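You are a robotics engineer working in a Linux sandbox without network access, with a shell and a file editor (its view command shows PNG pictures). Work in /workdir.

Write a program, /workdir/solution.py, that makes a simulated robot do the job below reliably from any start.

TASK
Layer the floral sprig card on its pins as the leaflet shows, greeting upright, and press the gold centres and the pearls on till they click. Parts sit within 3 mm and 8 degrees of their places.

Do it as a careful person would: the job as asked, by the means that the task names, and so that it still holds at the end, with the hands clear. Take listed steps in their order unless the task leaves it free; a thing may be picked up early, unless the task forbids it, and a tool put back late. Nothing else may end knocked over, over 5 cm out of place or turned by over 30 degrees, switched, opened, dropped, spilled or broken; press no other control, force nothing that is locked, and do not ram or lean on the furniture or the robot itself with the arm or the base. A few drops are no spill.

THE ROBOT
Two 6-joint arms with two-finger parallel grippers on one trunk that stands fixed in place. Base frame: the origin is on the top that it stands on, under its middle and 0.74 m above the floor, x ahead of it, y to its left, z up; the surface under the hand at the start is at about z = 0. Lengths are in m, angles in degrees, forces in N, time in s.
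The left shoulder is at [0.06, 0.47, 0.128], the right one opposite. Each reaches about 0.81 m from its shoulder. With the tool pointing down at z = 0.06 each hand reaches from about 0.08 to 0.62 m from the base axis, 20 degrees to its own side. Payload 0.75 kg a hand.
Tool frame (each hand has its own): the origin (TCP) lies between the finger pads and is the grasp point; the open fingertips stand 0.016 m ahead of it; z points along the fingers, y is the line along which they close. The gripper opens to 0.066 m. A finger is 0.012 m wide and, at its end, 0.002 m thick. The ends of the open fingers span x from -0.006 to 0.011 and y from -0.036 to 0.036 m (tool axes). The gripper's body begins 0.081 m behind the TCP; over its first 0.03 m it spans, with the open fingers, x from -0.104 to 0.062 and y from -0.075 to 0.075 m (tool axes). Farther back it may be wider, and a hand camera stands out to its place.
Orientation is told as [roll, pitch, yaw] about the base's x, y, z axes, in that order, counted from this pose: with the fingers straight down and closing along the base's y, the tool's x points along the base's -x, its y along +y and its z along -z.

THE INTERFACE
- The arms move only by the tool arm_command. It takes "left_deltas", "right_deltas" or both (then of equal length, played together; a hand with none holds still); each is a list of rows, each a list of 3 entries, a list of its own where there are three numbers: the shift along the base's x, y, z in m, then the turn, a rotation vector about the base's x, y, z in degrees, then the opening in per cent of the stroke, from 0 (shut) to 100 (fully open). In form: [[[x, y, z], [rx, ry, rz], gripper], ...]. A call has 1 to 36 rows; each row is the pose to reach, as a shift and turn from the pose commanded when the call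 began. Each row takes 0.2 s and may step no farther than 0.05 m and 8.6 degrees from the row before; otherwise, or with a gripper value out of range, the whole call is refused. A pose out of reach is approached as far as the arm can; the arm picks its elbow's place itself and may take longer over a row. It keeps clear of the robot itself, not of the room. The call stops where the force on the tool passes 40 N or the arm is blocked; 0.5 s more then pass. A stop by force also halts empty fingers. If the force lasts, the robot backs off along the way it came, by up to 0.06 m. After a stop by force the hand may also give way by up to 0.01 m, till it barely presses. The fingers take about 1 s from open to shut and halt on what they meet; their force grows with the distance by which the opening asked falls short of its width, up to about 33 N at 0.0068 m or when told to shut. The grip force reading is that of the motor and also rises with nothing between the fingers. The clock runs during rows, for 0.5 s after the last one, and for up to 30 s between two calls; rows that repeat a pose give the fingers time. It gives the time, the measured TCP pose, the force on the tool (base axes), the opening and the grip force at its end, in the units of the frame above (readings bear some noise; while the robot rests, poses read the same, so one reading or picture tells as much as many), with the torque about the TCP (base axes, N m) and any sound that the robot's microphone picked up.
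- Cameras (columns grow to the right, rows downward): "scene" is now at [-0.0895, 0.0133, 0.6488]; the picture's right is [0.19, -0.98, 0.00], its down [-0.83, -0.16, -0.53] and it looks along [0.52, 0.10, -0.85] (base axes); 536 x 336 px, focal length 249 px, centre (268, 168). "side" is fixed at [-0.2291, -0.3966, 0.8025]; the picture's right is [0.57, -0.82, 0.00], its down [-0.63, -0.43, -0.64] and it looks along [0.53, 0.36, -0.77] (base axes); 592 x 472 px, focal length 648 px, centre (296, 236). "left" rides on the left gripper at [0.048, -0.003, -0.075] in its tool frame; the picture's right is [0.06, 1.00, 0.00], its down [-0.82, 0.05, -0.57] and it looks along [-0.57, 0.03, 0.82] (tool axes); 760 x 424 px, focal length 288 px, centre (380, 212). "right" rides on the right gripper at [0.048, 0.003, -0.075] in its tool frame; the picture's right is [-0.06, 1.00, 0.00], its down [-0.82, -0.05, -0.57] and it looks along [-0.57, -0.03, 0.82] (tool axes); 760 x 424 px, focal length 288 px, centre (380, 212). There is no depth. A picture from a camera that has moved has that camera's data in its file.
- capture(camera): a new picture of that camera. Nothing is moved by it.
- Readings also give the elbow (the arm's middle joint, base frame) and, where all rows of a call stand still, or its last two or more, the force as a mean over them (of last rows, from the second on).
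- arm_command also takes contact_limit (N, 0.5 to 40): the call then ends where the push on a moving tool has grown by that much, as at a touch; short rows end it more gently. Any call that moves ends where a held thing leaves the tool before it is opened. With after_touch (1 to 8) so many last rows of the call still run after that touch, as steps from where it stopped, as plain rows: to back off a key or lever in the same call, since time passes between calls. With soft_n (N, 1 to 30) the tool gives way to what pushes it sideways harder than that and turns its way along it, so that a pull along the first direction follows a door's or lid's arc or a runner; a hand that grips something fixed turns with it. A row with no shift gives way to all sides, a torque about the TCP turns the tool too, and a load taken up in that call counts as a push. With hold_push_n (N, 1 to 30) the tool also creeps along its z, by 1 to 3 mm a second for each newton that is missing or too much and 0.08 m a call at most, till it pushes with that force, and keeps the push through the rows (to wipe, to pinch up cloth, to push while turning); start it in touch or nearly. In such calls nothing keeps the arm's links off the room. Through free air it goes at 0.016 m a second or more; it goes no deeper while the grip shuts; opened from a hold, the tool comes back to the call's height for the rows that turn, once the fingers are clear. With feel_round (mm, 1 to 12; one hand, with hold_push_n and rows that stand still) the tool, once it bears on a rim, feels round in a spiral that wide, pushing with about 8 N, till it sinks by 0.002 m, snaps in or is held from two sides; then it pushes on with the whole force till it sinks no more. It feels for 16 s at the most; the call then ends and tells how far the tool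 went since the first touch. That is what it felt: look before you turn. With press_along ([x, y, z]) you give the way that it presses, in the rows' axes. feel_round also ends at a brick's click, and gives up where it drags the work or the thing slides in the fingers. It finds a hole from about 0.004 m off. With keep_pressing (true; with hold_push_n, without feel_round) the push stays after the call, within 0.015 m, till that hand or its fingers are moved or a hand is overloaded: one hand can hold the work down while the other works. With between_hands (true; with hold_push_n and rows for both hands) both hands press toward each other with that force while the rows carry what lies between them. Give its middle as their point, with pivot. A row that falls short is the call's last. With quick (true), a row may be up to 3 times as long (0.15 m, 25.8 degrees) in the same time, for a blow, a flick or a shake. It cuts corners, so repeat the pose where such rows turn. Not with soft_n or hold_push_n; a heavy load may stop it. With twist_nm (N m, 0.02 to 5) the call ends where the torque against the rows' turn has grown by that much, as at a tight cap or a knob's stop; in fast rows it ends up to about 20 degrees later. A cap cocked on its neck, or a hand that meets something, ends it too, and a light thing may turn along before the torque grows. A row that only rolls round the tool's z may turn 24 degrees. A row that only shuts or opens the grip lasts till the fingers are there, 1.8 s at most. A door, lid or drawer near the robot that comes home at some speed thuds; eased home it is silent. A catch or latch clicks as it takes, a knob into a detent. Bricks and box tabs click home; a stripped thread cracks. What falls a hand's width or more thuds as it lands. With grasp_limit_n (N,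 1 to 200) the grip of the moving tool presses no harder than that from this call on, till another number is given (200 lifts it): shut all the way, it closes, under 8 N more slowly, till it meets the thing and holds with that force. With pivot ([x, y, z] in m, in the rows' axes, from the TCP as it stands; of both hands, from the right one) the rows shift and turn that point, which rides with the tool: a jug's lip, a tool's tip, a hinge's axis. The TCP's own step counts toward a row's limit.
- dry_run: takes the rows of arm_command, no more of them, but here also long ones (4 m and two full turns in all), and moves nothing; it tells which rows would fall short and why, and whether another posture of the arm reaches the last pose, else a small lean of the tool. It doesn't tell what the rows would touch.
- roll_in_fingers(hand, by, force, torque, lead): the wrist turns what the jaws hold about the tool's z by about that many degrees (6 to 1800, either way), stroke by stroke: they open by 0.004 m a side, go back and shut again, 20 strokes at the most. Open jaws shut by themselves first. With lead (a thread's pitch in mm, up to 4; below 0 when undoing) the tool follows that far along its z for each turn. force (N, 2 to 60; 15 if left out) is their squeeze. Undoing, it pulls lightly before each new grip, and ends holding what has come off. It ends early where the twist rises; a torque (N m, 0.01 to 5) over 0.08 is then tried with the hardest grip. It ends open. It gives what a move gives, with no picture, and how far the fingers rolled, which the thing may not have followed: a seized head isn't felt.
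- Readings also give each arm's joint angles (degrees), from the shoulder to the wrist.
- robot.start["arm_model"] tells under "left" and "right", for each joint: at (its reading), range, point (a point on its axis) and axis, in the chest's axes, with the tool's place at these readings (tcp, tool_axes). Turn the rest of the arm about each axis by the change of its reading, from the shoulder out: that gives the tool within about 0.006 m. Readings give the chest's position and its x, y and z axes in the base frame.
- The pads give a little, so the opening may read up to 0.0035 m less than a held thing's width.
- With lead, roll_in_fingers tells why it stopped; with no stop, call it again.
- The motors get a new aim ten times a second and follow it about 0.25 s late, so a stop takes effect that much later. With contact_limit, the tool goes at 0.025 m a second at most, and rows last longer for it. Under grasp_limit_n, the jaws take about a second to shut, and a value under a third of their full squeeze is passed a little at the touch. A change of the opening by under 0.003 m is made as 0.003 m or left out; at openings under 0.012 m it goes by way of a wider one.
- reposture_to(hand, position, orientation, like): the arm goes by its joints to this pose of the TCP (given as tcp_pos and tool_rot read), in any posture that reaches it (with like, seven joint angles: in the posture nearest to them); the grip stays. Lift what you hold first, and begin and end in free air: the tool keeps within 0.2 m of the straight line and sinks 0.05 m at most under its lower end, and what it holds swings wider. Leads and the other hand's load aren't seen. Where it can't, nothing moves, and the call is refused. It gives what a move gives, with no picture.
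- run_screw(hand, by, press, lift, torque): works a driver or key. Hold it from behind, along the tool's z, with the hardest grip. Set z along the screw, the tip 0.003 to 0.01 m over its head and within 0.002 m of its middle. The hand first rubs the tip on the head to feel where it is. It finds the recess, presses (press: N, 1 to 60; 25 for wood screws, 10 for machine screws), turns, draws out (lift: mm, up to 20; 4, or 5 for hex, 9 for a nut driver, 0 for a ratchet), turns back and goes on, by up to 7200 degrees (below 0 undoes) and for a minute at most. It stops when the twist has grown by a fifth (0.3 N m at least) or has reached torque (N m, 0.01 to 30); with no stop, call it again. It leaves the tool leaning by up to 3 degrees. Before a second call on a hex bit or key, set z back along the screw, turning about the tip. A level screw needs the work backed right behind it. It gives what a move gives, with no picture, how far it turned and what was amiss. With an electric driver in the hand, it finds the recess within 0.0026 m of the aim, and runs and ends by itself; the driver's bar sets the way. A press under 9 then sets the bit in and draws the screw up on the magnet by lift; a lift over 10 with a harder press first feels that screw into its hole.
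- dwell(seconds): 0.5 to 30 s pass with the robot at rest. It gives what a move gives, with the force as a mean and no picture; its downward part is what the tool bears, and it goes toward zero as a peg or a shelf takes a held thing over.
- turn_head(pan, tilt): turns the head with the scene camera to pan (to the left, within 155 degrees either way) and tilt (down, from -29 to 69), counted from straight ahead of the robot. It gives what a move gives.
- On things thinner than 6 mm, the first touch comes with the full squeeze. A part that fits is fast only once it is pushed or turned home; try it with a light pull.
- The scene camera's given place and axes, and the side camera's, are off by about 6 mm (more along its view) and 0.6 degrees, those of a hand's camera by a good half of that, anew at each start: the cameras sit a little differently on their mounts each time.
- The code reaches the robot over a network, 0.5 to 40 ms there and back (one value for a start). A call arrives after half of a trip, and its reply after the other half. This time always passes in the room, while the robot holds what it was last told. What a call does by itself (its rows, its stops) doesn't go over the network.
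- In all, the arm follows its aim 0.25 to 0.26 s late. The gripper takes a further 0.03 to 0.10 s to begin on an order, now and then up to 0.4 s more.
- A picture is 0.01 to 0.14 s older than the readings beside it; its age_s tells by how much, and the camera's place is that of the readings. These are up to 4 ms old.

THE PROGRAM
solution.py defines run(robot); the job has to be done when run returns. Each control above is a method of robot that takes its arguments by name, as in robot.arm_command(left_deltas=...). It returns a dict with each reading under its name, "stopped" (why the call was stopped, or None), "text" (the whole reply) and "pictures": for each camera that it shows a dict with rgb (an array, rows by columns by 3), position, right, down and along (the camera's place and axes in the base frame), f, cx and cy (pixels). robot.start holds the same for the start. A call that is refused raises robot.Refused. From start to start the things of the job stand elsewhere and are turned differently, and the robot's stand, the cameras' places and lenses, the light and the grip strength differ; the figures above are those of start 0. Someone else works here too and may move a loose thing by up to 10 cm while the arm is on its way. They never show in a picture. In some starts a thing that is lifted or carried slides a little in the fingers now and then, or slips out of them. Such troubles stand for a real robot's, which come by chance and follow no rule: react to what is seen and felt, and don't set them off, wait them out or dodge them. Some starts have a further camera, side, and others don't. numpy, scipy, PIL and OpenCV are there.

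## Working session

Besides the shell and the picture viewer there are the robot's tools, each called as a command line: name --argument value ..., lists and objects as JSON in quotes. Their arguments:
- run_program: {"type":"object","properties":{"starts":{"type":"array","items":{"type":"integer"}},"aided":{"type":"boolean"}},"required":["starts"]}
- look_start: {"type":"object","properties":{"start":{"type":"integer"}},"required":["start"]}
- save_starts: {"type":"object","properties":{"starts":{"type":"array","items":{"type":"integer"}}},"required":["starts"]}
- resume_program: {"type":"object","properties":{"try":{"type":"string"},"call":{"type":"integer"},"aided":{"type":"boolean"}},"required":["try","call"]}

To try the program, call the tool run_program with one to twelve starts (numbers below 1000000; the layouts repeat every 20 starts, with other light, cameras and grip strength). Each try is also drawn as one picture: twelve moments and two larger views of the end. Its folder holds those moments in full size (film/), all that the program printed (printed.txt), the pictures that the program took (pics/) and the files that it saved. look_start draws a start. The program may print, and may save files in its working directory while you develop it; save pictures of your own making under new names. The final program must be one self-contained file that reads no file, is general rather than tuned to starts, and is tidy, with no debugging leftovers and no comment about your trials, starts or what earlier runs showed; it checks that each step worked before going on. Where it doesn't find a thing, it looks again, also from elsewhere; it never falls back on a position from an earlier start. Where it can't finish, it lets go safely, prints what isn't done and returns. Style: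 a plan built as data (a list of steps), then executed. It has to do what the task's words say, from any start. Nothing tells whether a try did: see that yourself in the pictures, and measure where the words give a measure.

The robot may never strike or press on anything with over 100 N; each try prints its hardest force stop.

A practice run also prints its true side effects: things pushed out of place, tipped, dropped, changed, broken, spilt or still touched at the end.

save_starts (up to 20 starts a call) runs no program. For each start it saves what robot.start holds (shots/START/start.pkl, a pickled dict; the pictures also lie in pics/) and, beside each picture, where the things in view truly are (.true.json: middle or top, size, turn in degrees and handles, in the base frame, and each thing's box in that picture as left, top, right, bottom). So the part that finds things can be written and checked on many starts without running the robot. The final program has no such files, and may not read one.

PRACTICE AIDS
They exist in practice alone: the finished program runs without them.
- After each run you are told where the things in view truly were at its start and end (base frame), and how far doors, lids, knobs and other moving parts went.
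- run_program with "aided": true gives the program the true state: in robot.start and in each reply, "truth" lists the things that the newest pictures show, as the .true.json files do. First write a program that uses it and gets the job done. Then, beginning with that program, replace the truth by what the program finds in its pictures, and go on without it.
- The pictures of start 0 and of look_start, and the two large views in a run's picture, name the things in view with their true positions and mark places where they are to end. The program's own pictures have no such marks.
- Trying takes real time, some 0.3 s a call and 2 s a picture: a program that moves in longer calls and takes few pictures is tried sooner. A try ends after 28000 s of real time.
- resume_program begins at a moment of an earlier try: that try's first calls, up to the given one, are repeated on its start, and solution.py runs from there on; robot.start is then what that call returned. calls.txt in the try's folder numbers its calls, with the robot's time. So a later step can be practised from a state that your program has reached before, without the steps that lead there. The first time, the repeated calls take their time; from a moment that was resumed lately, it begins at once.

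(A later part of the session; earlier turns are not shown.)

run_program --starts '[22,24,29,23,26,30,32,34,35,36]' --aided true

```text
start 22: the program ran to its end; ended at 816 s after 653 calls; force stops 0; side effects: none; picture: runs/028_start22/film.png
truly, at the start (base frame, m): inked panel middle [0.248, 0.27, 0.024], turned -90.0 degrees; sprig stem middle [0.375, 0.273, 0.023], turned -90.0 degrees; leaf pair middle [0.393, -0.255, 0.022], turned -90.0 degrees; large pink blossom middle [0.305, -0.177, 0.026], turned -90.0 degrees; small pink blossom middle [0.217, -0.106, 0.025], turned -90.0 degrees; leaf pair middle [0.305, -0.255, 0.022], turned -90.0 degrees; large orange blossom middle [0.217, -0.177, 0.026], turned -90.0 degrees; small orange blossom middle [0.393, -0.106, 0.025], turned -90.0 degrees; leaf pair middle [0.217, -0.255, 0.022], turned -90.0 degrees; large yellow blossom middle [0.393, -0.177, 0.026], turned -90.0 degrees; small yellow blossom middle [0.305, -0.106, 0.025], turned -90.0 degrees; greeting banner middle [0.416, 0.04, 0.025], turned -90.0 degrees; gold flower centre middle [0.428, 0.217, 0.016], turned 35.0 degrees; gold flower centre middle [0.428, 0.182, 0.016], turned -104.0 degrees; gold flower centre middle [0.36, 0.04, 0.016], turned -90.0 degrees; white pearl middle [0.435, -0.185, 0.015], turned 33.0 degrees
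truly, at the end (base frame, m): inked panel middle [0.257, 0.041, 0.015], turned -90.0 degrees; sprig stem middle [0.258, 0.042, 0.018], turned -90.0 degrees; leaf pair middle [0.262, 0.083, 0.02], turned 18.0 degrees; large pink blossom middle [0.262, 0.082, 0.026], turned -88.0 degrees; small pink blossom middle [0.263, 0.083, 0.029], turned -56.0 degrees; leaf pair middle [0.278, 0.038, 0.02], turned -8.0 degrees; large orange blossom middle [0.279, 0.038, 0.026], turned -72.0 degrees; small orange blossom middle [0.279, 0.038, 0.029], turned -35.0 degrees; leaf pair middle [0.265, -0.006, 0.02], turned 155.0 degrees; large yellow blossom middle [0.266, -0.006, 0.026], turned -55.0 degrees; small yellow blossom middle [0.265, -0.006, 0.029], turned -89.0 degrees; greeting banner middle [0.215, 0.041, 0.019], turned -90.0 degrees; gold flower centre middle [0.262, 0.084, 0.036], turned -22.0 degrees; gold flower centre middle [0.278, 0.039, 0.036], turned -137.0 degrees; gold flower centre middle [0.265, -0.005, 0.036], turned -107.0 degrees; white pearl middle [0.215, 0.082, 0.027], turned 31.0 degrees
-0.  -2.9]
  look 150 call 609 l at [-67. 177.  17.] innov [ 0.23 -0.08 -0.01] hits 334 / 555
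  settle True xy [1.3 1.6 1.2 0.4] z [-2.7  2.4 -0.4 -1. ] rot [ 0.1 -0.5 -0.2] F [ 0. -1. -1.]
  squeezed (20, 5.300000000000001) opening 11.2 pinch 18.5
  settle True xy [0.  0.2 1.5 0.9] z [8.  6.7 4.9 2.2] rot [ 0.2 -0.2 -0.1] F [ 2.  2. -7.]
  look 151 call 619 l at [-66. 179.  45.] innov [-0.14  0.26  0.06] hits 93 / 136 grip [-0.77  0.12  7.28] is [-65.5  178.42  37.97] [ 0.3  0.6 -2.7] 31 38
  look 152 call 621 l at [ 42. -40.  44.] innov [ 0.6   0.04 -0.31] hits 597 / 707 grip [-0.57  0.08  7.3 ] is [ 42.37 -39.78  36.37] [-0.9  0.  59.7] 34 38
  settle True xy [2.  0.6] z [-4.4  0.7] rot [ 1.3 -0.2  0.1] F [-4. -1.  1.]
  look 153 call 623 l at [ 42. -42.  39.] innov [-0.2  -0.29  0.35] hits 566 / 666 grip [-0.55  0.09  7.29] is [ 42.29 -42.19  31.63] [-1.  1. 60.] 36 38
  settle True xy [0.6 0.9 0.7 1.3 0.6 0.5 0.3] z [ 0.   1.5 -2.  -1.6 -0.6 -0.5 -0.4] rot [1.3 0.1 0.2] F [-1. -1. -1.]
  look 154 call 630 l at [ 41. -42.  39.] innov [ 0.17  0.03 -0.07] hits 569 / 672 grip [-0.54  0.09  7.28] is [ 41.93 -41.98  31.95] [-1.1  0.9 59.8] 37 38
  settle True xy [0.3] z [0.] rot [ 1.5 -0.1  0.2] F [-1. -1. -1.]
  look 155 call 632 l at [ 40. -43.  33.] innov [ 0.03  0.15 -0.09] hits 536 / 629 grip [-0.55  0.09  7.19] is [ 40.56 -42.41  25.45] [-1.   2.4 59.7] 33 37
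  look 156 call 634 l at [ 40. -42.  32.] innov [-0.07 -0.06 -0.03] hits 527 / 622 grip [-0.5   0.08  7.07] is [ 40.59 -42.18  25.22] [-1.5  3.  59.7] 30 38
  look 157 call 636 l at [ 41. -42.  32.] innov [0.13 0.14 0.39] hits 526 / 623 grip [-0.44  0.07  6.95] is [ 40.98 -42.06  24.62] [-1.5  3.3 59.8] 33 38
  look 158 call 638 l at [ 40. -42.  29.] innov [-0.04  0.12  0.02] hits 515 / 611 grip [-0.73  0.06  6.76] is [ 41.07 -41.99  21.83] [-1.   3.8 59.8] 32 39
  settle True xy [0.  0.6] z [6.  1.7] rot [-0.3  0.4  0. ] F [11.  4. -4.]
  look 159 call 644 l at [ 39. -43.  43.] innov [-0.1  -0.13 -0.28] hits 625 / 727
  settle True xy [3.8 0.3 0.4] z [-5.8  1.5 -1.3] rot [ 0.2 -0.1 -0.1] F [15.  4. -2.]
   call 649 ['heard: snap']
  push 8 [ 40.88 -42.52  33.44] [ 0. -0.  0.] [ 6.72  0.95 17.  ] True
  push 0 [ 40.69 -42.46  33.54] [-0.1 -0.  -0. ] [13.91  4.79  2.2 ] True
  settle True xy [0.  0.5] z [6.  1.9] rot [-0.   0.5  0. ] F [10.  3. -4.]
PLACED pearl 1 [0.2 0.4 1.2] 2.8 truth [([-42.0, -43.0, 27.0], 121.0, 0, [0.021, 0.033])]
pearl (right pin): done
calls 653 pics 163 real 1407 cpu 48

start 24: the program ran to its end; ended at 846 s after 661 calls; force stops 0; side effects: none; picture: runs/028_start24/film.png
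truly, at the start (base frame, m): inked panel middle [0.248, 0.27, 0.024], turned -90.0 degrees; sprig stem middle [0.375, 0.273, 0.023], turned -90.0 degrees; leaf pair middle [0.393, -0.255, 0.022], turned -90.0 degrees; large pink blossom middle [0.305, -0.177, 0.026], turned -90.0 degrees; small pink blossom middle [0.217, -0.106, 0.025], turned -90.0 degrees; leaf pair middle [0.305, -0.255, 0.022], turned -90.0 degrees; large orange blossom middle [0.217, -0.177, 0.026], turned -90.0 degrees; small orange blossom middle [0.393, -0.106, 0.025], turned -90.0 degrees; leaf pair middle [0.217, -0.255, 0.022], turned -90.0 degrees; large yellow blossom middle [0.393, -0.177, 0.026], turned -90.0 degrees; small yellow blossom middle [0.305, -0.106, 0.025], turned -90.0 degrees; greeting banner middle [0.416, 0.04, 0.025], turned -90.0 degrees; gold flower centre middle [0.423, 0.183, 0.016], turned 65.0 degrees; gold flower centre middle [0.438, -0.103, 0.016], turned 100.0 degrees; gold flower centre middle [0.412, 0.15, 0.016], turned -116.0 degrees; white pearl middle [0.357, 0.007, 0.015], turned -170.0 degrees
truly, at the end (base frame, m): inked panel middle [0.257, 0.041, 0.015], turned -90.0 degrees; sprig stem middle [0.258, 0.041, 0.018], turned -90.0 degrees; leaf pair middle [0.262, 0.083, 0.02], turned 19.0 degrees; large pink blossom middle [0.263, 0.082, 0.026], turned -89.0 degrees; small pink blossom middle [0.263, 0.083, 0.029], turned -52.0 degrees; leaf pair middle [0.278, 0.038, 0.02], turned -8.0 degrees; large orange blossom middle [0.279, 0.037, 0.026], turned -73.0 degrees; small orange blossom middle [0.278, 0.037, 0.029], turned -108.0 degrees; leaf pair middle [0.265, -0.006, 0.02], turned 155.0 degrees; large yellow blossom middle [0.266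, -0.007, 0.026], turned -54.0 degrees; small yellow blossom middle [0.266, -0.007, 0.029], turned -90.0 degrees; greeting banner middle [0.215, 0.041, 0.019], turned -90.0 degrees; gold flower centre middle [0.278, 0.038, 0.036], turned 6.0 degrees; gold flower centre middle [0.263, 0.083, 0.036], turned 122.0 degrees; gold flower centre middle [0.265, -0.006, 0.036], turned -103.0 degrees; white pearl middle [0.215, -0.001, 0.027], turned -179.0 degrees
99.0, 15.0], -80.0, 0, [0.009, 0.021])]
pearl (left pin): done
CHECKPOINT 618 step 16 clock 794.0
 grasp pearl 1 left at [32.5 99.6  9. ] yaw -143 lean 6 width 11.8
   examine pearl 1 True 63 70 moved [0.5 0.2 0. ] to [33.  99.8  9. ] [-0.  -0.  -2.8]
  look 148 call 620 l at [ 33. 100.  47.] innov [-0.44 -0.18 -0.07] hits 255 / 297
   examine pearl 1 True 63 70 moved [-0. -0.  0.] to [33.  99.8  9. ] [-0.  -0.  -2.8]
  look 149 call 622 l at [ 33. 100.  17.] innov [ 0.7  -0.07 -0.09] hits 228 / 265
  settle True xy [0.4 0.5 0.4] z [-2.1  2.7  0.8] rot [ 0.5 -0.6 -0.1] F [11.  7. -6.]
  squeezed (20, 5.300000000000001) opening 10.8 pinch 17.7
  settle True xy [0.  0.2 0.5 0.8] z [8.  6.2 3.8 1.2] rot [-0. -0. -0.] F [ 3.  2. -8.]
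  look 150 call 631 l at [34. 98. 44.] innov [ 0.22 -0.04  0.08] hits 190 / 225 grip [0.5  0.15 4.97] is [34.12 98.54 38.65] [-0.  -0.2 -2.6] 29 34
  look 151 call 633 l at [ 41. -43.  41.] innov [-0.09 -0.23  0.35] hits 531 / 663 grip [0.52 0.1  4.97] is [ 40.74 -43.03  35.99] [ -0.1  -0.4 -20.3] 35 35
  settle True xy [1.8 0.4] z [-4.   0.5] rot [ 0.2 -0.4  0.3] F [-8. -3.  1.]
  look 152 call 635 l at [ 42. -42.  36.] innov [-0.2  -0.13 -0.07] hits 519 / 646 grip [0.54 0.09 4.97] is [ 41.61 -42.21  31.43] [ -0.1  -0.3 -20.4] 35 35
  settle True xy [0.6 0.5 0.7 0.7 0.1] z [0.  0.2 0.2 0.1 0.1] rot [ 0.2 -0.3  0.6] F [3. 1. 1.]
  look 153 call 641 l at [ 41. -42.  31.] innov [-0.11  0.33 -0.05] hits 487 / 604 grip [0.53 0.1  4.93] is [ 40.82 -42.19  25.78] [ -0.4   0.5 -20.6] 32 35
  look 154 call 643 l at [ 41. -42.  29.] innov [ 0.12 -0.22  0.12] hits 481 / 596 grip [0.49 0.1  4.8 ] is [ 40.9  -42.13  23.97] [ -1.1  -0.2 -20.7] 30 36
  settle True xy [0.  0.4 0.9] z [ 6.   2.9 -1.3] rot [-0.1  0.8 -0.2] F [12.  4. -5.]
  look 155 call 650 l at [ 41. -42.  45.] innov [-0.35  0.17  0.  ] hits 602 / 715
  settle True xy [1.6 0.7] z [-8.8  1.2] rot [ 0.5 -1.  -0.1] F [-12.  -4.   0.]
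  push 8 [ 41.   -41.49  34.46] [ 0.2  0.1 -0.1] [ 4.2   0.43 15.8 ] False
  push 16 [ 40.79 -41.25  33.96] [ 0.3  0.1 -0.2] [ 2.    0.61 20.  ] False
   call 656 ['heard: snap']
  push 22 [ 40.46 -42.01  33.09] [ 0.4  0.2 -0.3] [ 0.1  0.  24.3] True
  push 0 [ 40.33 -41.81  33.6 ] [-0.   0.1  0. ] [-7.69 -2.15 -3.3 ] True
  settle True xy [0.  0.9 1.4] z [6.  4.4 2. ] rot [ 0.2 -0.3 -0. ] F [ 4.  1. -6.]
PLACED pearl 1 [0.5 0.2 2. ] 2.8 truth [([42.0, -42.0, 29.0], -88.0, 0, [0.023, 0.035])]
pearl (right pin): done
calls 661 pics 159 real 1449 cpu 46

start 29: the program ran to its end; ended at 817 s after 644 calls; force stops 0; side effects: none; picture: runs/028_start29/film.png
truly, at the start (base frame, m): inked panel middle [0.148, 0.22, 0.024], turned -90.0 degrees; sprig stem middle [0.275, 0.223, 0.023], turned -90.0 degrees; leaf pair middle [0.293, -0.305, 0.022], turned -90.0 degrees; large pink blossom middle [0.205, -0.227, 0.026], turned -90.0 degrees; small pink blossom middle [0.117, -0.156, 0.025], turned -90.0 degrees; leaf pair middle [0.205, -0.305, 0.022], turned -90.0 degrees; large orange blossom middle [0.117, -0.227, 0.026], turned -90.0 degrees; small orange blossom middle [0.293, -0.156, 0.025], turned -90.0 degrees; leaf pair middle [0.117, -0.305, 0.022], turned -90.0 degrees; large yellow blossom middle [0.293, -0.227, 0.026], turned -90.0 degrees; small yellow blossom middle [0.205, -0.156, 0.025], turned -90.0 degrees; greeting banner middle [0.316, -0.01, 0.025], turned -90.0 degrees; gold flower centre middle [0.318, -0.093, 0.016], turned 10.0 degrees; gold flower centre middle [0.26, 0.04, 0.016], turned -90.0 degrees; gold flower centre middle [0.326, 0.094, 0.016], turned -4.0 degrees; white pearl middle [0.26, -0.06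, 0.015], turned -90.0 degrees
truly, at the end (base frame, m): inked panel middle [0.157, -0.011, 0.015], turned -90.0 degrees; sprig stem middle [0.158, -0.01, 0.018], turned -90.0 degrees; leaf pair middle [0.162, 0.032, 0.02], turned -163.0 degrees; large pink blossom middle [0.162, 0.031, 0.026], turned -89.0 degrees; small pink blossom middle [0.163, 0.032, 0.029], turned -55.0 degrees; leaf pair middle [0.178, -0.013, 0.02], turned 172.0 degrees; large orange blossom middle [0.179, -0.013, 0.026], turned -71.0 degrees; small orange blossom middle [0.178, -0.013, 0.029], turned -109.0 degrees; leaf pair middle [0.165, -0.056, 0.02], turned -26.0 degrees; large yellow blossom middle [0.166, -0.058, 0.026], turned -56.0 degrees; small yellow blossom middle [0.165, -0.057, 0.029], turned -90.0 degrees; greeting banner middle [0.115, -0.011, 0.019], turned -90.0 degrees; gold flower centre middle [0.178, -0.013, 0.036], turned 12.0 degrees; gold flower centre middle [0.165, -0.057, 0.036], turned -107.0 degrees; gold flower centre middle [0.162, 0.032, 0.036], turned 20.0 degrees; white pearl middle [0.115, -0.052, 0.027], turned -71.0 degrees

  look 145 call 604 r at [ 48. 102. 130.] innov [-0.39 -0.07 -0.07] hits 71 / 71
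   examine pearl 1 True 64 70 moved [1.3 1.  0. ] to [ 88.3 140.2   9. ] [ 0.  -0.  -2.9]
 grasp pearl 1 right at [ 88.3 140.2   9. ] yaw -23 lean 0 width 11.8
   examine pearl 1 True 68 68 moved [-1.3 -0.6  0. ] to [ 86.9 139.6   9. ] [-0.  -0.  -2.9]
  look 146 call 606 r at [ 88. 141.  49.] innov [-0.29  0.16 -0.04] hits 299 / 356
   examine pearl 1 True 68 68 moved [-0.  0.  0.] to [ 86.9 139.6   9. ] [-0.  -0.  -2.9]
  look 147 call 608 r at [ 87. 139.  19.] innov [-0.02 -0.17 -0.27] hits 149 / 157
  settle True xy [1.1 0.1 0.3] z [-4.1  1.1  0.8] rot [ 0.1  0.3 -0.1] F [-9.  7. -4.]
  squeezed (20, 5.300000000000001) opening 11.1 pinch 16.5
  settle True xy [0.  1.  1.5 0.2] z [8.  5.6 3.6 0.5] rot [-0.3 -0.4 -0. ] F [-4.  2. -6.]
  look 148 call 617 r at [ 85. 140.  43.] innov [-0.25 -0.09  0.19] hits 178 / 225 grip [0.68 0.02 4.92] is [ 85.98 140.07  37.67] [ 0.7  0.9 -2.9] 26 36
  look 149 call 619 r at [ 40. -43.  41.] innov [0.12 0.36 0.05] hits 538 / 670 grip [ 0.51 -0.01  4.87] is [ 40.06 -42.74  36.2 ] [-0.4  0.  19.9] 29 36
  settle True xy [0.9 0.2] z [-4.2  0.9] rot [0.2 1.  0.1] F [ 7. -1. -0.]
  look 150 call 621 r at [ 39. -42.  36.] innov [-0.06 -0.04  0.09] hits 513 / 648 grip [ 0.43 -0.02  4.85] is [ 39.78 -42.07  31.2 ] [-0.4 -0.4 19.9] 22 36
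  settle True xy [0.3] z [0.] rot [0.3 1.1 0.1] F [ 7. -1. -0.]
  look 151 call 623 r at [ 41. -42.  29.] innov [ 0.11  0.13 -0.09] hits 513 / 628 grip [ 0.4  -0.02  4.72] is [ 41.2  -42.16  24.58] [-2.5 -1.4 19.9] 27 35
  look 152 call 625 r at [ 41. -42.  29.] innov [-0.2  -0.3  -0.09] hits 500 / 627 grip [0.47 0.01 4.67] is [ 41.3  -42.19  24.06] [-2.9 -2.3 20. ] 30 35
  settle True xy [0.  0.6 0.8] z [ 6.   3.6 -1. ] rot [ 0.1 -0.7  0.1] F [-10.   2.  -5.]
  look 153 call 632 r at [ 41. -41.  45.] innov [-0.22  0.14 -0.16] hits 773 / 926
  settle True xy [1.3 0.9 0.7] z [-8.3  0.6  0.8] rot [ 0.1  0.8 -0.2] F [-0. -0. -1.]
  push 8 [ 40.37 -42.81  34.54] [-0.4  0.  -0.1] [-8.89  0.7  15.3 ] False
   call 638 ['heard: snap']
  push 16 [ 40.89 -42.39  33.48] [-0.5 -0.1 -0.7] [-5.56  1.82 20.6 ] True
  push 0 [ 41.53 -42.48  33.53] [-0.1 -0.2 -0.1] [-1.19  0.53 -0.8 ] True
  settle True xy [0.  1.1 2.  0.7] z [6.  3.7 1.  0.6] rot [ 0.  -0.2 -0.2] F [-1.  0. -4.]
PLACED pearl 1 [-0.6 -0.1  2. ] -2.7 truth [([41.0, -43.0, 29.0], 20.0, 0, [0.023, 0.035])]
pearl (right pin): done
calls 644 pics 157 real 1466 cpu 41

start 23: the program ran to its end; ended at 807 s after 640 calls; force stops 0; side effects: none; picture: runs/028_start23/film.png
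truly, at the start (base frame, m): inked panel middle [0.198, 0.22, 0.024], turned -90.0 degrees; sprig stem middle [0.325, 0.223, 0.023], turned -90.0 degrees; leaf pair middle [0.343, -0.305, 0.022], turned -90.0 degrees; large pink blossom middle [0.255, -0.227, 0.026], turned -90.0 degrees; small pink blossom middle [0.167, -0.156, 0.025], turned -90.0 degrees; leaf pair middle [0.255, -0.305, 0.022], turned -90.0 degrees; large orange blossom middle [0.167, -0.227, 0.026], turned -90.0 degrees; small orange blossom middle [0.343, -0.156, 0.025], turned -90.0 degrees; leaf pair middle [0.167, -0.305, 0.022], turned -90.0 degrees; large yellow blossom middle [0.343, -0.227, 0.026], turned -90.0 degrees; small yellow blossom middle [0.255, -0.156, 0.025], turned -90.0 degrees; greeting banner middle [0.366, -0.01, 0.025], turned -90.0 degrees; gold flower centre middle [0.31, 0.09, 0.016], turned -90.0 degrees; gold flower centre middle [0.367, 0.114, 0.016], turned 158.0 degrees; gold flower centre middle [0.364, -0.09, 0.016], turned 161.0 degrees; white pearl middle [0.384, -0.061, 0.015], turned 115.0 degrees
truly, at the end (base frame, m): inked panel middle [0.207, -0.01, 0.015], turned -91.0 degrees; sprig stem middle [0.208, -0.01, 0.018], turned -90.0 degrees; leaf pair middle [0.212, 0.033, 0.02], turned -161.0 degrees; large pink blossom middle [0.212, 0.032, 0.026], turned -88.0 degrees; small pink blossom middle [0.213, 0.032, 0.029], turned -53.0 degrees; leaf pair middle [0.228, -0.013, 0.02], turned 172.0 degrees; large orange blossom middle [0.229, -0.013, 0.026], turned -71.0 degrees; small orange blossom middle [0.228, -0.013, 0.029], turned -108.0 degrees; leaf pair middle [0.215, -0.057, 0.02], turned -26.0 degrees; large yellow blossom middle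 [0.216, -0.057, 0.026], turned -55.0 degrees; small yellow blossom middle [0.215, -0.057, 0.029], turned -88.0 degrees; greeting banner middle [0.165, -0.011, 0.019], turned -90.0 degrees; gold flower centre middle [0.215, -0.056, 0.036], turned -128.0 degrees; gold flower centre middle [0.212, 0.033, 0.036], turned 128.0 degrees; gold flower centre middle [0.228, -0.012, 0.036], turned 149.0 degrees; white pearl middle [0.165, -0.051, 0.027], turned 81.0 degrees
0.  0.1 0. ] [-9.05  2.4   2.5 ] True
  settle True xy [0.  0.2 1.1] z [6.  4.6 2.1] rot [-0.  -0.4  0.1] F [-7.  2. -6.]
PLACED pearl 2 [-0.3  0.3  1.2] -2.6 truth [([-41.0, -42.0, 29.0], 113.0, 0, [0.023, 0.035])]
pearl (left pin): done
CHECKPOINT 602 step 16 clock 761.1
 grasp pearl 1 right at [111.6 165.9   9. ] yaw -23 lean 0 width 11.8
  look 153 call 604 r at [110. 167.  51.] innov [ 0.19 -0.08  0.28] hits 216 / 223
   examine pearl 1 True 68 68 moved [-0. -0. -0.] to [111.6 165.7   9. ] [ 0.  -0.  -2.9]
  look 154 call 606 r at [111. 166.  20.] innov [-0.15  0.26  0.5 ] hits 123 / 125
  settle True xy [0.9 1.6 1.  0.8] z [-5.1  0.8 -1.6  0.2] rot [0.2 0.6 0.1] F [ 8. -7.  2.]
  squeezed (20, 5.300000000000001) opening 11.0 pinch 18.8
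  settle True xy [0.  1.  1.4] z [8.  3.1 0.4] rot [-0.1 -0.1  0. ] F [-4.  5. -5.]
  look 155 call 615 r at [114. 163.  44.] innov [-0.06  0.13  0.05] hits 104 / 115 grip [-0.99  0.01  5.16] is [113.27 162.96  38.52] [ 0.1 -0.  -2.9] 29 34
  look 156 call 617 r at [ 42. -42.  40.] innov [ 0.29 -0.22  0.03] hits 514 / 637 grip [-1.08 -0.    5.14] is [ 40.83 -41.64  35.04] [ 0.2 -0.3  0.1] 19 34
  settle True xy [1.  0.5] z [-3.  -0.2] rot [ 0.1  1.  -0.2] F [ 6. -2.  1.]
  look 157 call 619 r at [ 41. -42.  37.] innov [-0.23  0.15 -0.04] hits 521 / 625 grip [-1.11 -0.01  5.13] is [ 40.02 -41.69  32.21] [ 0.4 -0.7  0.2] 24 34
  settle True xy [0.2] z [-0.2] rot [-0.1  1.4 -0.2] F [ 6. -2.  1.]
  look 158 call 621 r at [ 42. -42.  30.] innov [ 0.16 -0.16  0.68] hits 502 / 592 grip [-1.19  0.02  5.01] is [ 41.02 -41.99  25.21] [ 0.1 -2.9  0.1] 32 35
  look 159 call 623 r at [ 42. -42.  29.] innov [-0.09 -0.08 -0.87] hits 494 / 581 grip [-1.12  0.04  4.93] is [ 41.23 -42.02  23.81] [-0.2 -4.1  0.2] 30 35
  settle True xy [0.  2.5 0.7] z [6.  4.2 1. ] rot [-0.1 -0.3 -0. ] F [-5.  2. -6.]
  look 160 call 630 r at [ 42. -41.  44.] innov [-0.12  0.19  0.09] hits 817 / 990
  settle True xy [1.2 0.4] z [-7.4  1. ] rot [ 0.4  1.2 -0. ] F [10. -3.  0.]
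  push 8 [ 40.74 -41.69  34.68] [ 0.2 -0.1  0. ] [ 1.7  -0.14 11.5 ] False
   call 635 ['heard: snap']
  push 16 [ 40.91 -41.79  33.7 ] [0.2 0.  0. ] [-3.67  1.38 24.9 ] True
  push 0 [ 40.84 -41.89  34.19] [-0.  -0.1  0.1] [ 0.31  0.39 -1.4 ] True
  settle True xy [0.  0.5 0.5] z [6.  3.6 0.6] rot [ 0.  -0.2  0. ] F [-6.  2. -5.]
PLACED pearl 1 [-0.4  0.1  1.5] -0.1 truth [([-41.0, -43.0, 27.0], 113.0, 0, [0.021, 0.033])]
pearl (right pin): done
calls 640 pics 164 real 1396 cpu 48

start 26: the program ran to its end; ended at 802 s after 636 calls; force stops 0; side effects: none; picture: runs/028_start26/film.png
truly, at the start (base frame, m): inked panel middle [0.198, 0.22, 0.024], turned -90.0 degrees; sprig stem middle [0.325, 0.223, 0.023], turned -90.0 degrees; leaf pair middle [0.343, -0.305, 0.022], turned -90.0 degrees; large pink blossom middle [0.255, -0.227, 0.026], turned -90.0 degrees; small pink blossom middle [0.167, -0.156, 0.025], turned -90.0 degrees; leaf pair middle [0.255, -0.305, 0.022], turned -90.0 degrees; large orange blossom middle [0.167, -0.227, 0.026], turned -90.0 degrees; small orange blossom middle [0.343, -0.156, 0.025], turned -90.0 degrees; leaf pair middle [0.167, -0.305, 0.022], turned -90.0 degrees; large yellow blossom middle [0.343, -0.227, 0.026], turned -90.0 degrees; small yellow blossom middle [0.255, -0.156, 0.025], turned -90.0 degrees; greeting banner middle [0.366, -0.01, 0.025], turned -90.0 degrees; gold flower centre middle [0.31, 0.09, 0.016], turned -90.0 degrees; gold flower centre middle [0.351, -0.101, 0.016], turned 83.0 degrees; gold flower centre middle [0.385, 0.18, 0.016], turned -133.0 degrees; white pearl middle [0.366, 0.06, 0.015], turned 29.0 degrees
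truly, at the end (base frame, m): inked panel middle [0.206, -0.01, 0.015], turned -90.0 degrees; sprig stem middle [0.207, -0.009, 0.018], turned -90.0 degrees; leaf pair middle [0.212, 0.033, 0.02], turned -160.0 degrees; large pink blossom middle [0.211, 0.032, 0.026], turned -90.0 degrees; small pink blossom middle [0.212, 0.032, 0.029], turned -52.0 degrees; leaf pair middle [0.227, -0.012, 0.02], turned 172.0 degrees; large orange blossom middle [0.228, -0.013, 0.026], turned -71.0 degrees; small orange blossom middle [0.227, -0.013, 0.029], turned -109.0 degrees; leaf pair middle [0.214, -0.055, 0.02], turned -25.0 degrees; large yellow blossom middle [0.215, -0.057, 0.026], turned -56.0 degrees; small yellow blossom middle [0.214, -0.057, 0.029], turned -89.0 degrees; greeting banner middle [0.164, -0.01, 0.019], turned -90.0 degrees; gold flower centre middle [0.214, -0.056, 0.036], turned -124.0 degrees; gold flower centre middle [0.228, -0.012, 0.036], turned 125.0 degrees; gold flower centre middle [0.212, 0.033, 0.036], turned -85.0 degrees; white pearl middle [0.165, -0.051, 0.027], turned 54.0 degrees
3. -3.]
  squeezed (20, 5.300000000000001) opening 11.1 pinch 16.8
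  settle True xy [0.  0.3 0.3] z [8.  4.7 2. ] rot [-0.1  0.2 -0.1] F [ 7.  5. -6.]
  look 151 call 595 l at [-71. 157.  40.] innov [ 0.11 -0.3  -0.17] hits 125 / 158 grip [0.78 0.11 5.88] is [-71.6  157.25  34.53] [ 0.3 -0.1 -2.8] 30 38
  look 152 call 597 l at [ 42. -41.  41.] innov [-0.45  2.1  -0.04] hits 565 / 676 grip [0.76 0.13 5.86] is [ 40.97 -41.41  35.25] [-0.8  0.1 19.8] 35 38
  settle True xy [1.  1.1 1.  0.7] z [-3.3  1.2 -2.6 -1. ] rot [ 0.9 -0.1 -0.3] F [-3. -0.  2.]
  look 153 call 601 l at [ 43. -42.  39.] innov [-0.05 -0.04 -0.06] hits 553 / 665 grip [0.76 0.15 5.85] is [ 42.51 -41.89  32.92] [-1.2 -0.2 20.3] 36 38
  settle False xy [0.6 0.9 0.8 0.5 0.5 1.  0.5] z [-0.9 -0.6  1.   0.3  0.3  1.4 -0.4] rot [ 0.9  0.1 -0.9] F [18.  3. -1.]
  look 154 call 608 l at [ 42. -41.  38.] innov [-0.06 -0.14  0.13] hits 553 / 664 grip [0.76 0.15 5.84] is [ 41.64 -41.58  32.58] [-1.1 -0.4 20.9] 35 38
  settle True xy [0.4 0.1] z [-0.6 -0.9] rot [1.  0.3 0. ] F [ 8.  1. -2.]
  look 155 call 610 l at [ 42. -42.  39.] innov [-0.08  0.17  0.09] hits 557 / 663 grip [0.76 0.16 5.83] is [ 41.78 -41.73  32.97] [-1.1 -0.5 20. ] 35 38
  settle True xy [0.2] z [-1.] rot [ 1.   0.3 -0. ] F [ 8.  1. -2.]
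  look 156 call 612 l at [ 42. -42.  32.] innov [ 0.08 -0.14 -0.23] hits 532 / 625 grip [0.72 0.14 5.73] is [ 40.84 -42.68  26.05] [-2.1  0.5 20.1] 33 37
  look 157 call 614 l at [ 42. -42.  31.] innov [ 0.06  0.14 -0.07] hits 525 / 622 grip [0.76 0.13 5.67] is [ 41.26 -42.45  25.65] [-2.6  0.3 20.1] 33 38
  look 158 call 616 l at [ 42. -42.  28.] innov [ 0.39 -0.17  0.2 ] hits 521 / 609 grip [0.77 0.12 5.52] is [ 40.93 -42.06  22.54] [-0.5  1.4 20. ] 31 36
  settle True xy [0.  0.8 1.2] z [6.  4.9 2.4] rot [ 0.1 -0.2  0. ] F [ 8.  1. -4.]
  look 159 call 623 l at [ 41. -43.  44.] innov [ 0.17  0.22 -0.32] hits 629 / 728
  settle True xy [1.6 1.9 0.1 0.8] z [-7.4  1.7 -2.  -1.1] rot [-0.1 -0.6  0.2] F [3. 1. 4.]
  push 8 [ 40.43 -42.93  34.23] [-0.6 -0.1  0.3] [-4.51 -0.4  14.3 ] False
   call 630 ['heard: snap']
  push 16 [ 40.07 -43.04  33.15] [-1.  -0.2  0.6] [ 5.75  2.17 22.9 ] True
  push 0 [ 40.4  -42.26  33.07] [-0.1 -0.   0.2] [ 1.91  0.36 -0.6 ] True
  settle True xy [0.  1.1 1.1 1.2] z [6.  5.2 3.  0.1] rot [-0.1  0.1  0. ] F [17.  3. -2.]
PLACED pearl 1 [0.2 0.1 0.7] -2.9 truth [([40.0, -44.0, 29.0], 143.0, 0, [0.023, 0.035])]
pearl (right pin): done
calls 636 pics 163 real 1434 cpu 43

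start 30: the program ran to its end; ended at 697 s after 469 calls; force stops 0; side effects: none; picture: runs/028_start30/film.png
truly, at the start (base frame, m): inked panel middle [0.248, 0.22, 0.024], turned -90.0 degrees; sprig stem middle [0.375, 0.223, 0.023], turned -90.0 degrees; leaf pair middle [0.393, -0.305, 0.022], turned -90.0 degrees; large pink blossom middle [0.305, -0.227, 0.026], turned -90.0 degrees; small pink blossom middle [0.217, -0.156, 0.025], turned -90.0 degrees; leaf pair middle [0.305, -0.305, 0.022], turned -90.0 degrees; large orange blossom middle [0.217, -0.227, 0.026], turned -90.0 degrees; small orange blossom middle [0.393, -0.156, 0.025], turned -90.0 degrees; leaf pair middle [0.217, -0.305, 0.022], turned -90.0 degrees; large yellow blossom middle [0.393, -0.227, 0.026], turned -90.0 degrees; small yellow blossom middle [0.305, -0.156, 0.025], turned -90.0 degrees; greeting banner middle [0.416, -0.01, 0.025], turned -90.0 degrees; gold flower centre middle [0.392, -0.11, 0.016], turned 36.0 degrees; gold flower centre middle [0.36, 0.04, 0.016], turned -90.0 degrees; gold flower centre middle [0.353, -0.048, 0.016], turned 127.0 degrees; white pearl middle [0.411, 0.084, 0.015], turned 68.0 degrees
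truly, at the end (base frame, m): inked panel middle [0.258, -0.01, 0.015], turned -90.0 degrees; sprig stem middle [0.258, -0.009, 0.018], turned -90.0 degrees; leaf pair middle [0.262, 0.032, 0.02], turned -163.0 degrees; large pink blossom middle [0.263, 0.034, 0.026], turned 54.0 degrees; small pink blossom middle [0.261, 0.033, 0.029], turned 162.0 degrees; leaf pair middle [0.278, -0.012, 0.02], turned 172.0 degrees; large orange blossom middle [0.278, -0.013, 0.028], turned -72.0 degrees; small orange blossom middle [0.269, -0.004, 0.031], turned -143.0 degrees; leaf pair middle [0.265, -0.057, 0.02], turned 155.0 degrees; large yellow blossom middle [0.266, -0.058, 0.026], turned -55.0 degrees; small yellow blossom middle [0.305, -0.156, 0.025], turned -90.0 degrees; greeting banner middle [0.416, -0.01, 0.025], turned -90.0 degrees; gold flower centre middle [0.392, -0.11, 0.016], turned 36.0 degrees; gold flower centre middle [0.36, 0.04, 0.016], turned -90.0 degrees; gold flower centre middle [0.353, -0.048, 0.016], turned 127.0 degrees; white pearl middle [0.411, 0.084, 0.015], turned 68.0 degrees
ip [ 2.39 -0.85  5.29] is [ 1.17 21.25 41.42] [ -1.3  -0.3 -90. ] 58 75
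   call 405 ['stopped in row 3 (right hand): the held thing left the tool; the commanded pose is now the measured one']
small orange (orange pin): the right arm was stopped: stopped in row 3 (right hand): the held thing left the tool; the commanded pose is now the measured one
  TROUBLE truth [([2.0, 19.0, 47.0], 270.0, 3, [0.041, 0.052])]
CHECKPOINT 405 step 9 clock 521.7
  look 105 call 406 r at [ 4. 23. 44.] innov [-0.08 -0.08  0.01] hits 500 / 672 grip [ 2.39 -0.85  5.29] is [ 2.11 21.03 38.94] [ -0.8  -0.5 -90.5] 18 70
  settle False xy [0.  1.8 0.5 0.3 0.3 0.5] z [ 6.  -3.8 -4.9 -6.3 -6.4 -6.4] rot [-0.1 -0.5 -0. ] F [ 9. -5. -1.]
CHECKPOINT 412 step 9 clock 527.6
  look 106 call 416 r at [  4.  22. 130.] innov [0.01 0.64 0.68] hits 707 / 883
   examine small yellow True 65 65 moved [-0.8  0.4 -0. ] to [144.4  47.7  21. ] [0.  0.  0.2]
  look 107 call 418 r at [171.  45. 130.] innov [ 0.05 -0.24 -0.01] hits 726 / 987
  look 108 call 423 l at [-171.   42.  129.] innov [-0.92  0.44 -0.89] hits 556 / 924
  look 109 call 428 r at [170. -46. 128.] innov [-0.61  0.08  0.09] hits 390 / 480
  look 110 call 433 l at [-169.  -45.  129.] innov [-0.46  0.22 -0.41] hits 447 / 624
  look 111 call 437 r at [172. 134. 128.] innov [-0.26  0.5  -0.71] hits 255 / 258
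  look 112 call 440 l at [-170.  135.  129.] innov [0.1  0.22 0.36] hits 253 / 268
small orange (orange pin): it was not found
  TROUBLE truth [([-6.0, 11.0, 31.0], -53.0, 11, [0.024, 0.039])]
CHECKPOINT 440 step 9 clock 611.2
CHECKPOINT 440 step 9 clock 611.2
  look 113 call 444 r at [  2.  21. 128.] innov [ 0.35 -0.09 -0.06] hits 766 / 1031
  look 114 call 446 r at [170.  46. 130.] innov [-0.23  0.19  0.1 ] hits 713 / 977
  look 115 call 451 l at [-171.   42.  131.] innov [ 0.11 -0.06  0.11] hits 575 / 949
  look 116 call 456 r at [170. -46. 130.] innov [-0.17 -0.08  0.17] hits 416 / 509
  look 117 call 461 l at [-170.  -45.  130.] innov [ 0.12  0.   -0.04] hits 458 / 623
  look 118 call 465 r at [169. 134. 129.] innov [-0.01 -0.11 -0.14] hits 269 / 270
  look 119 call 468 l at [-169.  133.  129.] innov [-0.23  0.12 -0.04] hits 255 / 269
small orange (orange pin): it was not found
Gave up: small orange (orange pin) failed 3 times. Not done: small orange (orange pin), small yellow (yellow pin), centre (pink pin), centre (orange pin), centre (yellow pin), banner, pearl (left pin), pearl (right pin).
calls 469 pics 123 real 1128 cpu 29

start 32: the program ran to its end; ended at 806 s after 640 calls; force stops 0; side effects: none; picture: runs/028_start32/film.png
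truly, at the start (base frame, m): inked panel middle [0.198, 0.22, 0.024], turned -90.0 degrees; sprig stem middle [0.325, 0.223, 0.023], turned -90.0 degrees; leaf pair middle [0.343, -0.305, 0.022], turned -90.0 degrees; large pink blossom middle [0.255, -0.227, 0.026], turned -90.0 degrees; small pink blossom middle [0.167, -0.156, 0.025], turned -90.0 degrees; leaf pair middle [0.255, -0.305, 0.022], turned -90.0 degrees; large orange blossom middle [0.167, -0.227, 0.026], turned -90.0 degrees; small orange blossom middle [0.343, -0.156, 0.025], turned -90.0 degrees; leaf pair middle [0.167, -0.305, 0.022], turned -90.0 degrees; large yellow blossom middle [0.343, -0.227, 0.026], turned -90.0 degrees; small yellow blossom middle [0.255, -0.156, 0.025], turned -90.0 degrees; greeting banner middle [0.366, -0.01, 0.025], turned -90.0 degrees; gold flower centre middle [0.374, 0.195, 0.016], turned -47.0 degrees; gold flower centre middle [0.379, 0.091, 0.016], turned 177.0 degrees; gold flower centre middle [0.31, -0.01, 0.016], turned -90.0 degrees; white pearl middle [0.386, -0.22, 0.015], turned 177.0 degrees
truly, at the end (base frame, m): inked panel middle [0.207, -0.01, 0.015], turned -90.0 degrees; sprig stem middle [0.208, -0.009, 0.018], turned -90.0 degrees; leaf pair middle [0.212, 0.032, 0.02], turned -162.0 degrees; large pink blossom middle [0.212, 0.031, 0.026], turned -89.0 degrees; small pink blossom middle [0.212, 0.032, 0.029], turned -125.0 degrees; leaf pair middle [0.228, -0.013, 0.02], turned 172.0 degrees; large orange blossom middle [0.229, -0.014, 0.026], turned -72.0 degrees; small orange blossom middle [0.228, -0.014, 0.029], turned -107.0 degrees; leaf pair middle [0.215, -0.057, 0.02], turned -26.0 degrees; large yellow blossom middle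 [0.216, -0.058, 0.026], turned -54.0 degrees; small yellow blossom middle [0.215, -0.057, 0.029], turned -90.0 degrees; greeting banner middle [0.165, -0.011, 0.019], turned -90.0 degrees; gold flower centre middle [0.228, -0.012, 0.036], turned -98.0 degrees; gold flower centre middle [0.212, 0.033, 0.036], turned -180.0 degrees; gold flower centre middle [0.215, -0.056, 0.036], turned -127.0 degrees; white pearl middle [0.165, -0.051, 0.027], turned 99.0 degrees
] [5.52 2.3  1.3 ] True
  settle True xy [0.  0.8] z [6.  1.6] rot [-0.1  0.6 -0. ] F [14.  4. -3.]
PLACED pearl 1 [0.6 0.  2. ] 2.7 truth [([210.0, 178.0, 15.0], 267.0, 0, [0.009, 0.021])]
pearl (left pin): done
CHECKPOINT 598 step 16 clock 742.6
 grasp pearl 2 right at [210.3 179.1   9. ] yaw 57 lean 0 width 11.8
  look 147 call 601 r at [210. 181.  50.] innov [1.76 1.21 0.05] hits 716 / 1137
   examine pearl 2 True 66 68 moved [ 0.  0. -0.] to [210.3 179.1   9. ] [ 0.   0.  -2.9]
  look 148 call 603 r at [209. 182.  20.] innov [-0.01  0.93  0.85] hits 168 / 215
  settle True xy [2.4 1.1 1.7 0.4] z [-5.6  1.4 -1.1 -0.7] rot [0.2 0.3 0.2] F [ 1. -2.  3.]
  squeezed (20, 5.300000000000001) opening 11.0 pinch 19.0
  settle True xy [0.  1.3 0.7] z [8.  4.  0.7] rot [-0.2 -0.3  0. ] F [-5.  6. -5.]
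  look 149 call 612 r at [211. 177.  43.] innov [-0.01 -0.21 -0.44] hits 257 / 402 grip [ 0.87 -0.14  6.47] is [211.75 177.62  36.06] [ 0.   0.6 -2.8] 37 37
  look 150 call 614 r at [ 41. -43.  42.] innov [0.61 0.05 0.16] hits 556 / 651 grip [ 0.9  -0.16  6.46] is [ 41.82 -42.87  35.36] [  0.3  -0.3 -80.1] 26 37
  settle True xy [2.2 0.7] z [-3.4 -0. ] rot [0.4 0.8 0.3] F [ 6. -1.  1.]
  look 151 call 616 r at [ 40. -42.  39.] innov [0.12 0.09 0.11] hits 554 / 642 grip [ 0.9  -0.16  6.44] is [ 40.42 -42.23  32.15] [  0.3  -0.3 -80.3] 26 37
  settle True xy [0.8 0.6 1.3 0.3] z [-0.1 -0.1 -0.1 -0.4] rot [0.3 0.8 0.4] F [ 5. -1.  0.]
  look 152 call 621 r at [ 40. -42.  31.] innov [-0.04 -0.2  -0.12] hits 526 / 614 grip [ 0.92 -0.15  6.33] is [ 40.76 -41.96  24.88] [  1.8  -0.8 -80.5] 33 37
  look 153 call 623 r at [ 40. -42.  29.] innov [0.01 0.02 0.23] hits 525 / 601 grip [ 1.02 -0.13  6.21] is [ 40.8  -41.94  22.37] [  2.3  -1.8 -80.5] 33 37
  settle True xy [0.  0.6 0.5] z [ 6.  4. -0.] rot [-0.1 -0.3  0. ] F [-9.  2. -3.]
  look 154 call 630 r at [ 40. -42.  45.] innov [-0.13  0.11 -0.23] hits 861 / 1008
  settle True xy [0.5 0.7] z [-8.6  0.9] rot [0.1 0.6 0.3] F [ 7. -2.  0.]
  push 8 [ 39.79 -41.74  34.59] [ 0.1 -0.  -0. ] [-1.54  1.05 14.1 ] False
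   call 635 ['heard: snap']
  push 16 [ 40.02 -41.47  33.35] [ 0.3 -0.2  0.1] [-0.49 -0.22 17.4 ] True
  push 0 [ 39.71 -41.55  33.71] [-0.2  0.1  0.1] [-2.54  1.01  0.9 ] True
  settle True xy [0.  0.2 1. ] z [ 6.   3.9 -0.3] rot [-0.2 -0.8  0. ] F [-10.   1.  -5.]
PLACED pearl 2 [-0.3  0.1  1.1] 0.3 truth [([41.0, -43.0, 29.0], 189.0, 0, [0.023, 0.035])]
pearl (right pin): done
calls 640 pics 158 real 1422 cpu 42

start 34: the program ran to its end; ended at 891 s after 719 calls; force stops 0; side effects: none; picture: runs/028_start34/film.png
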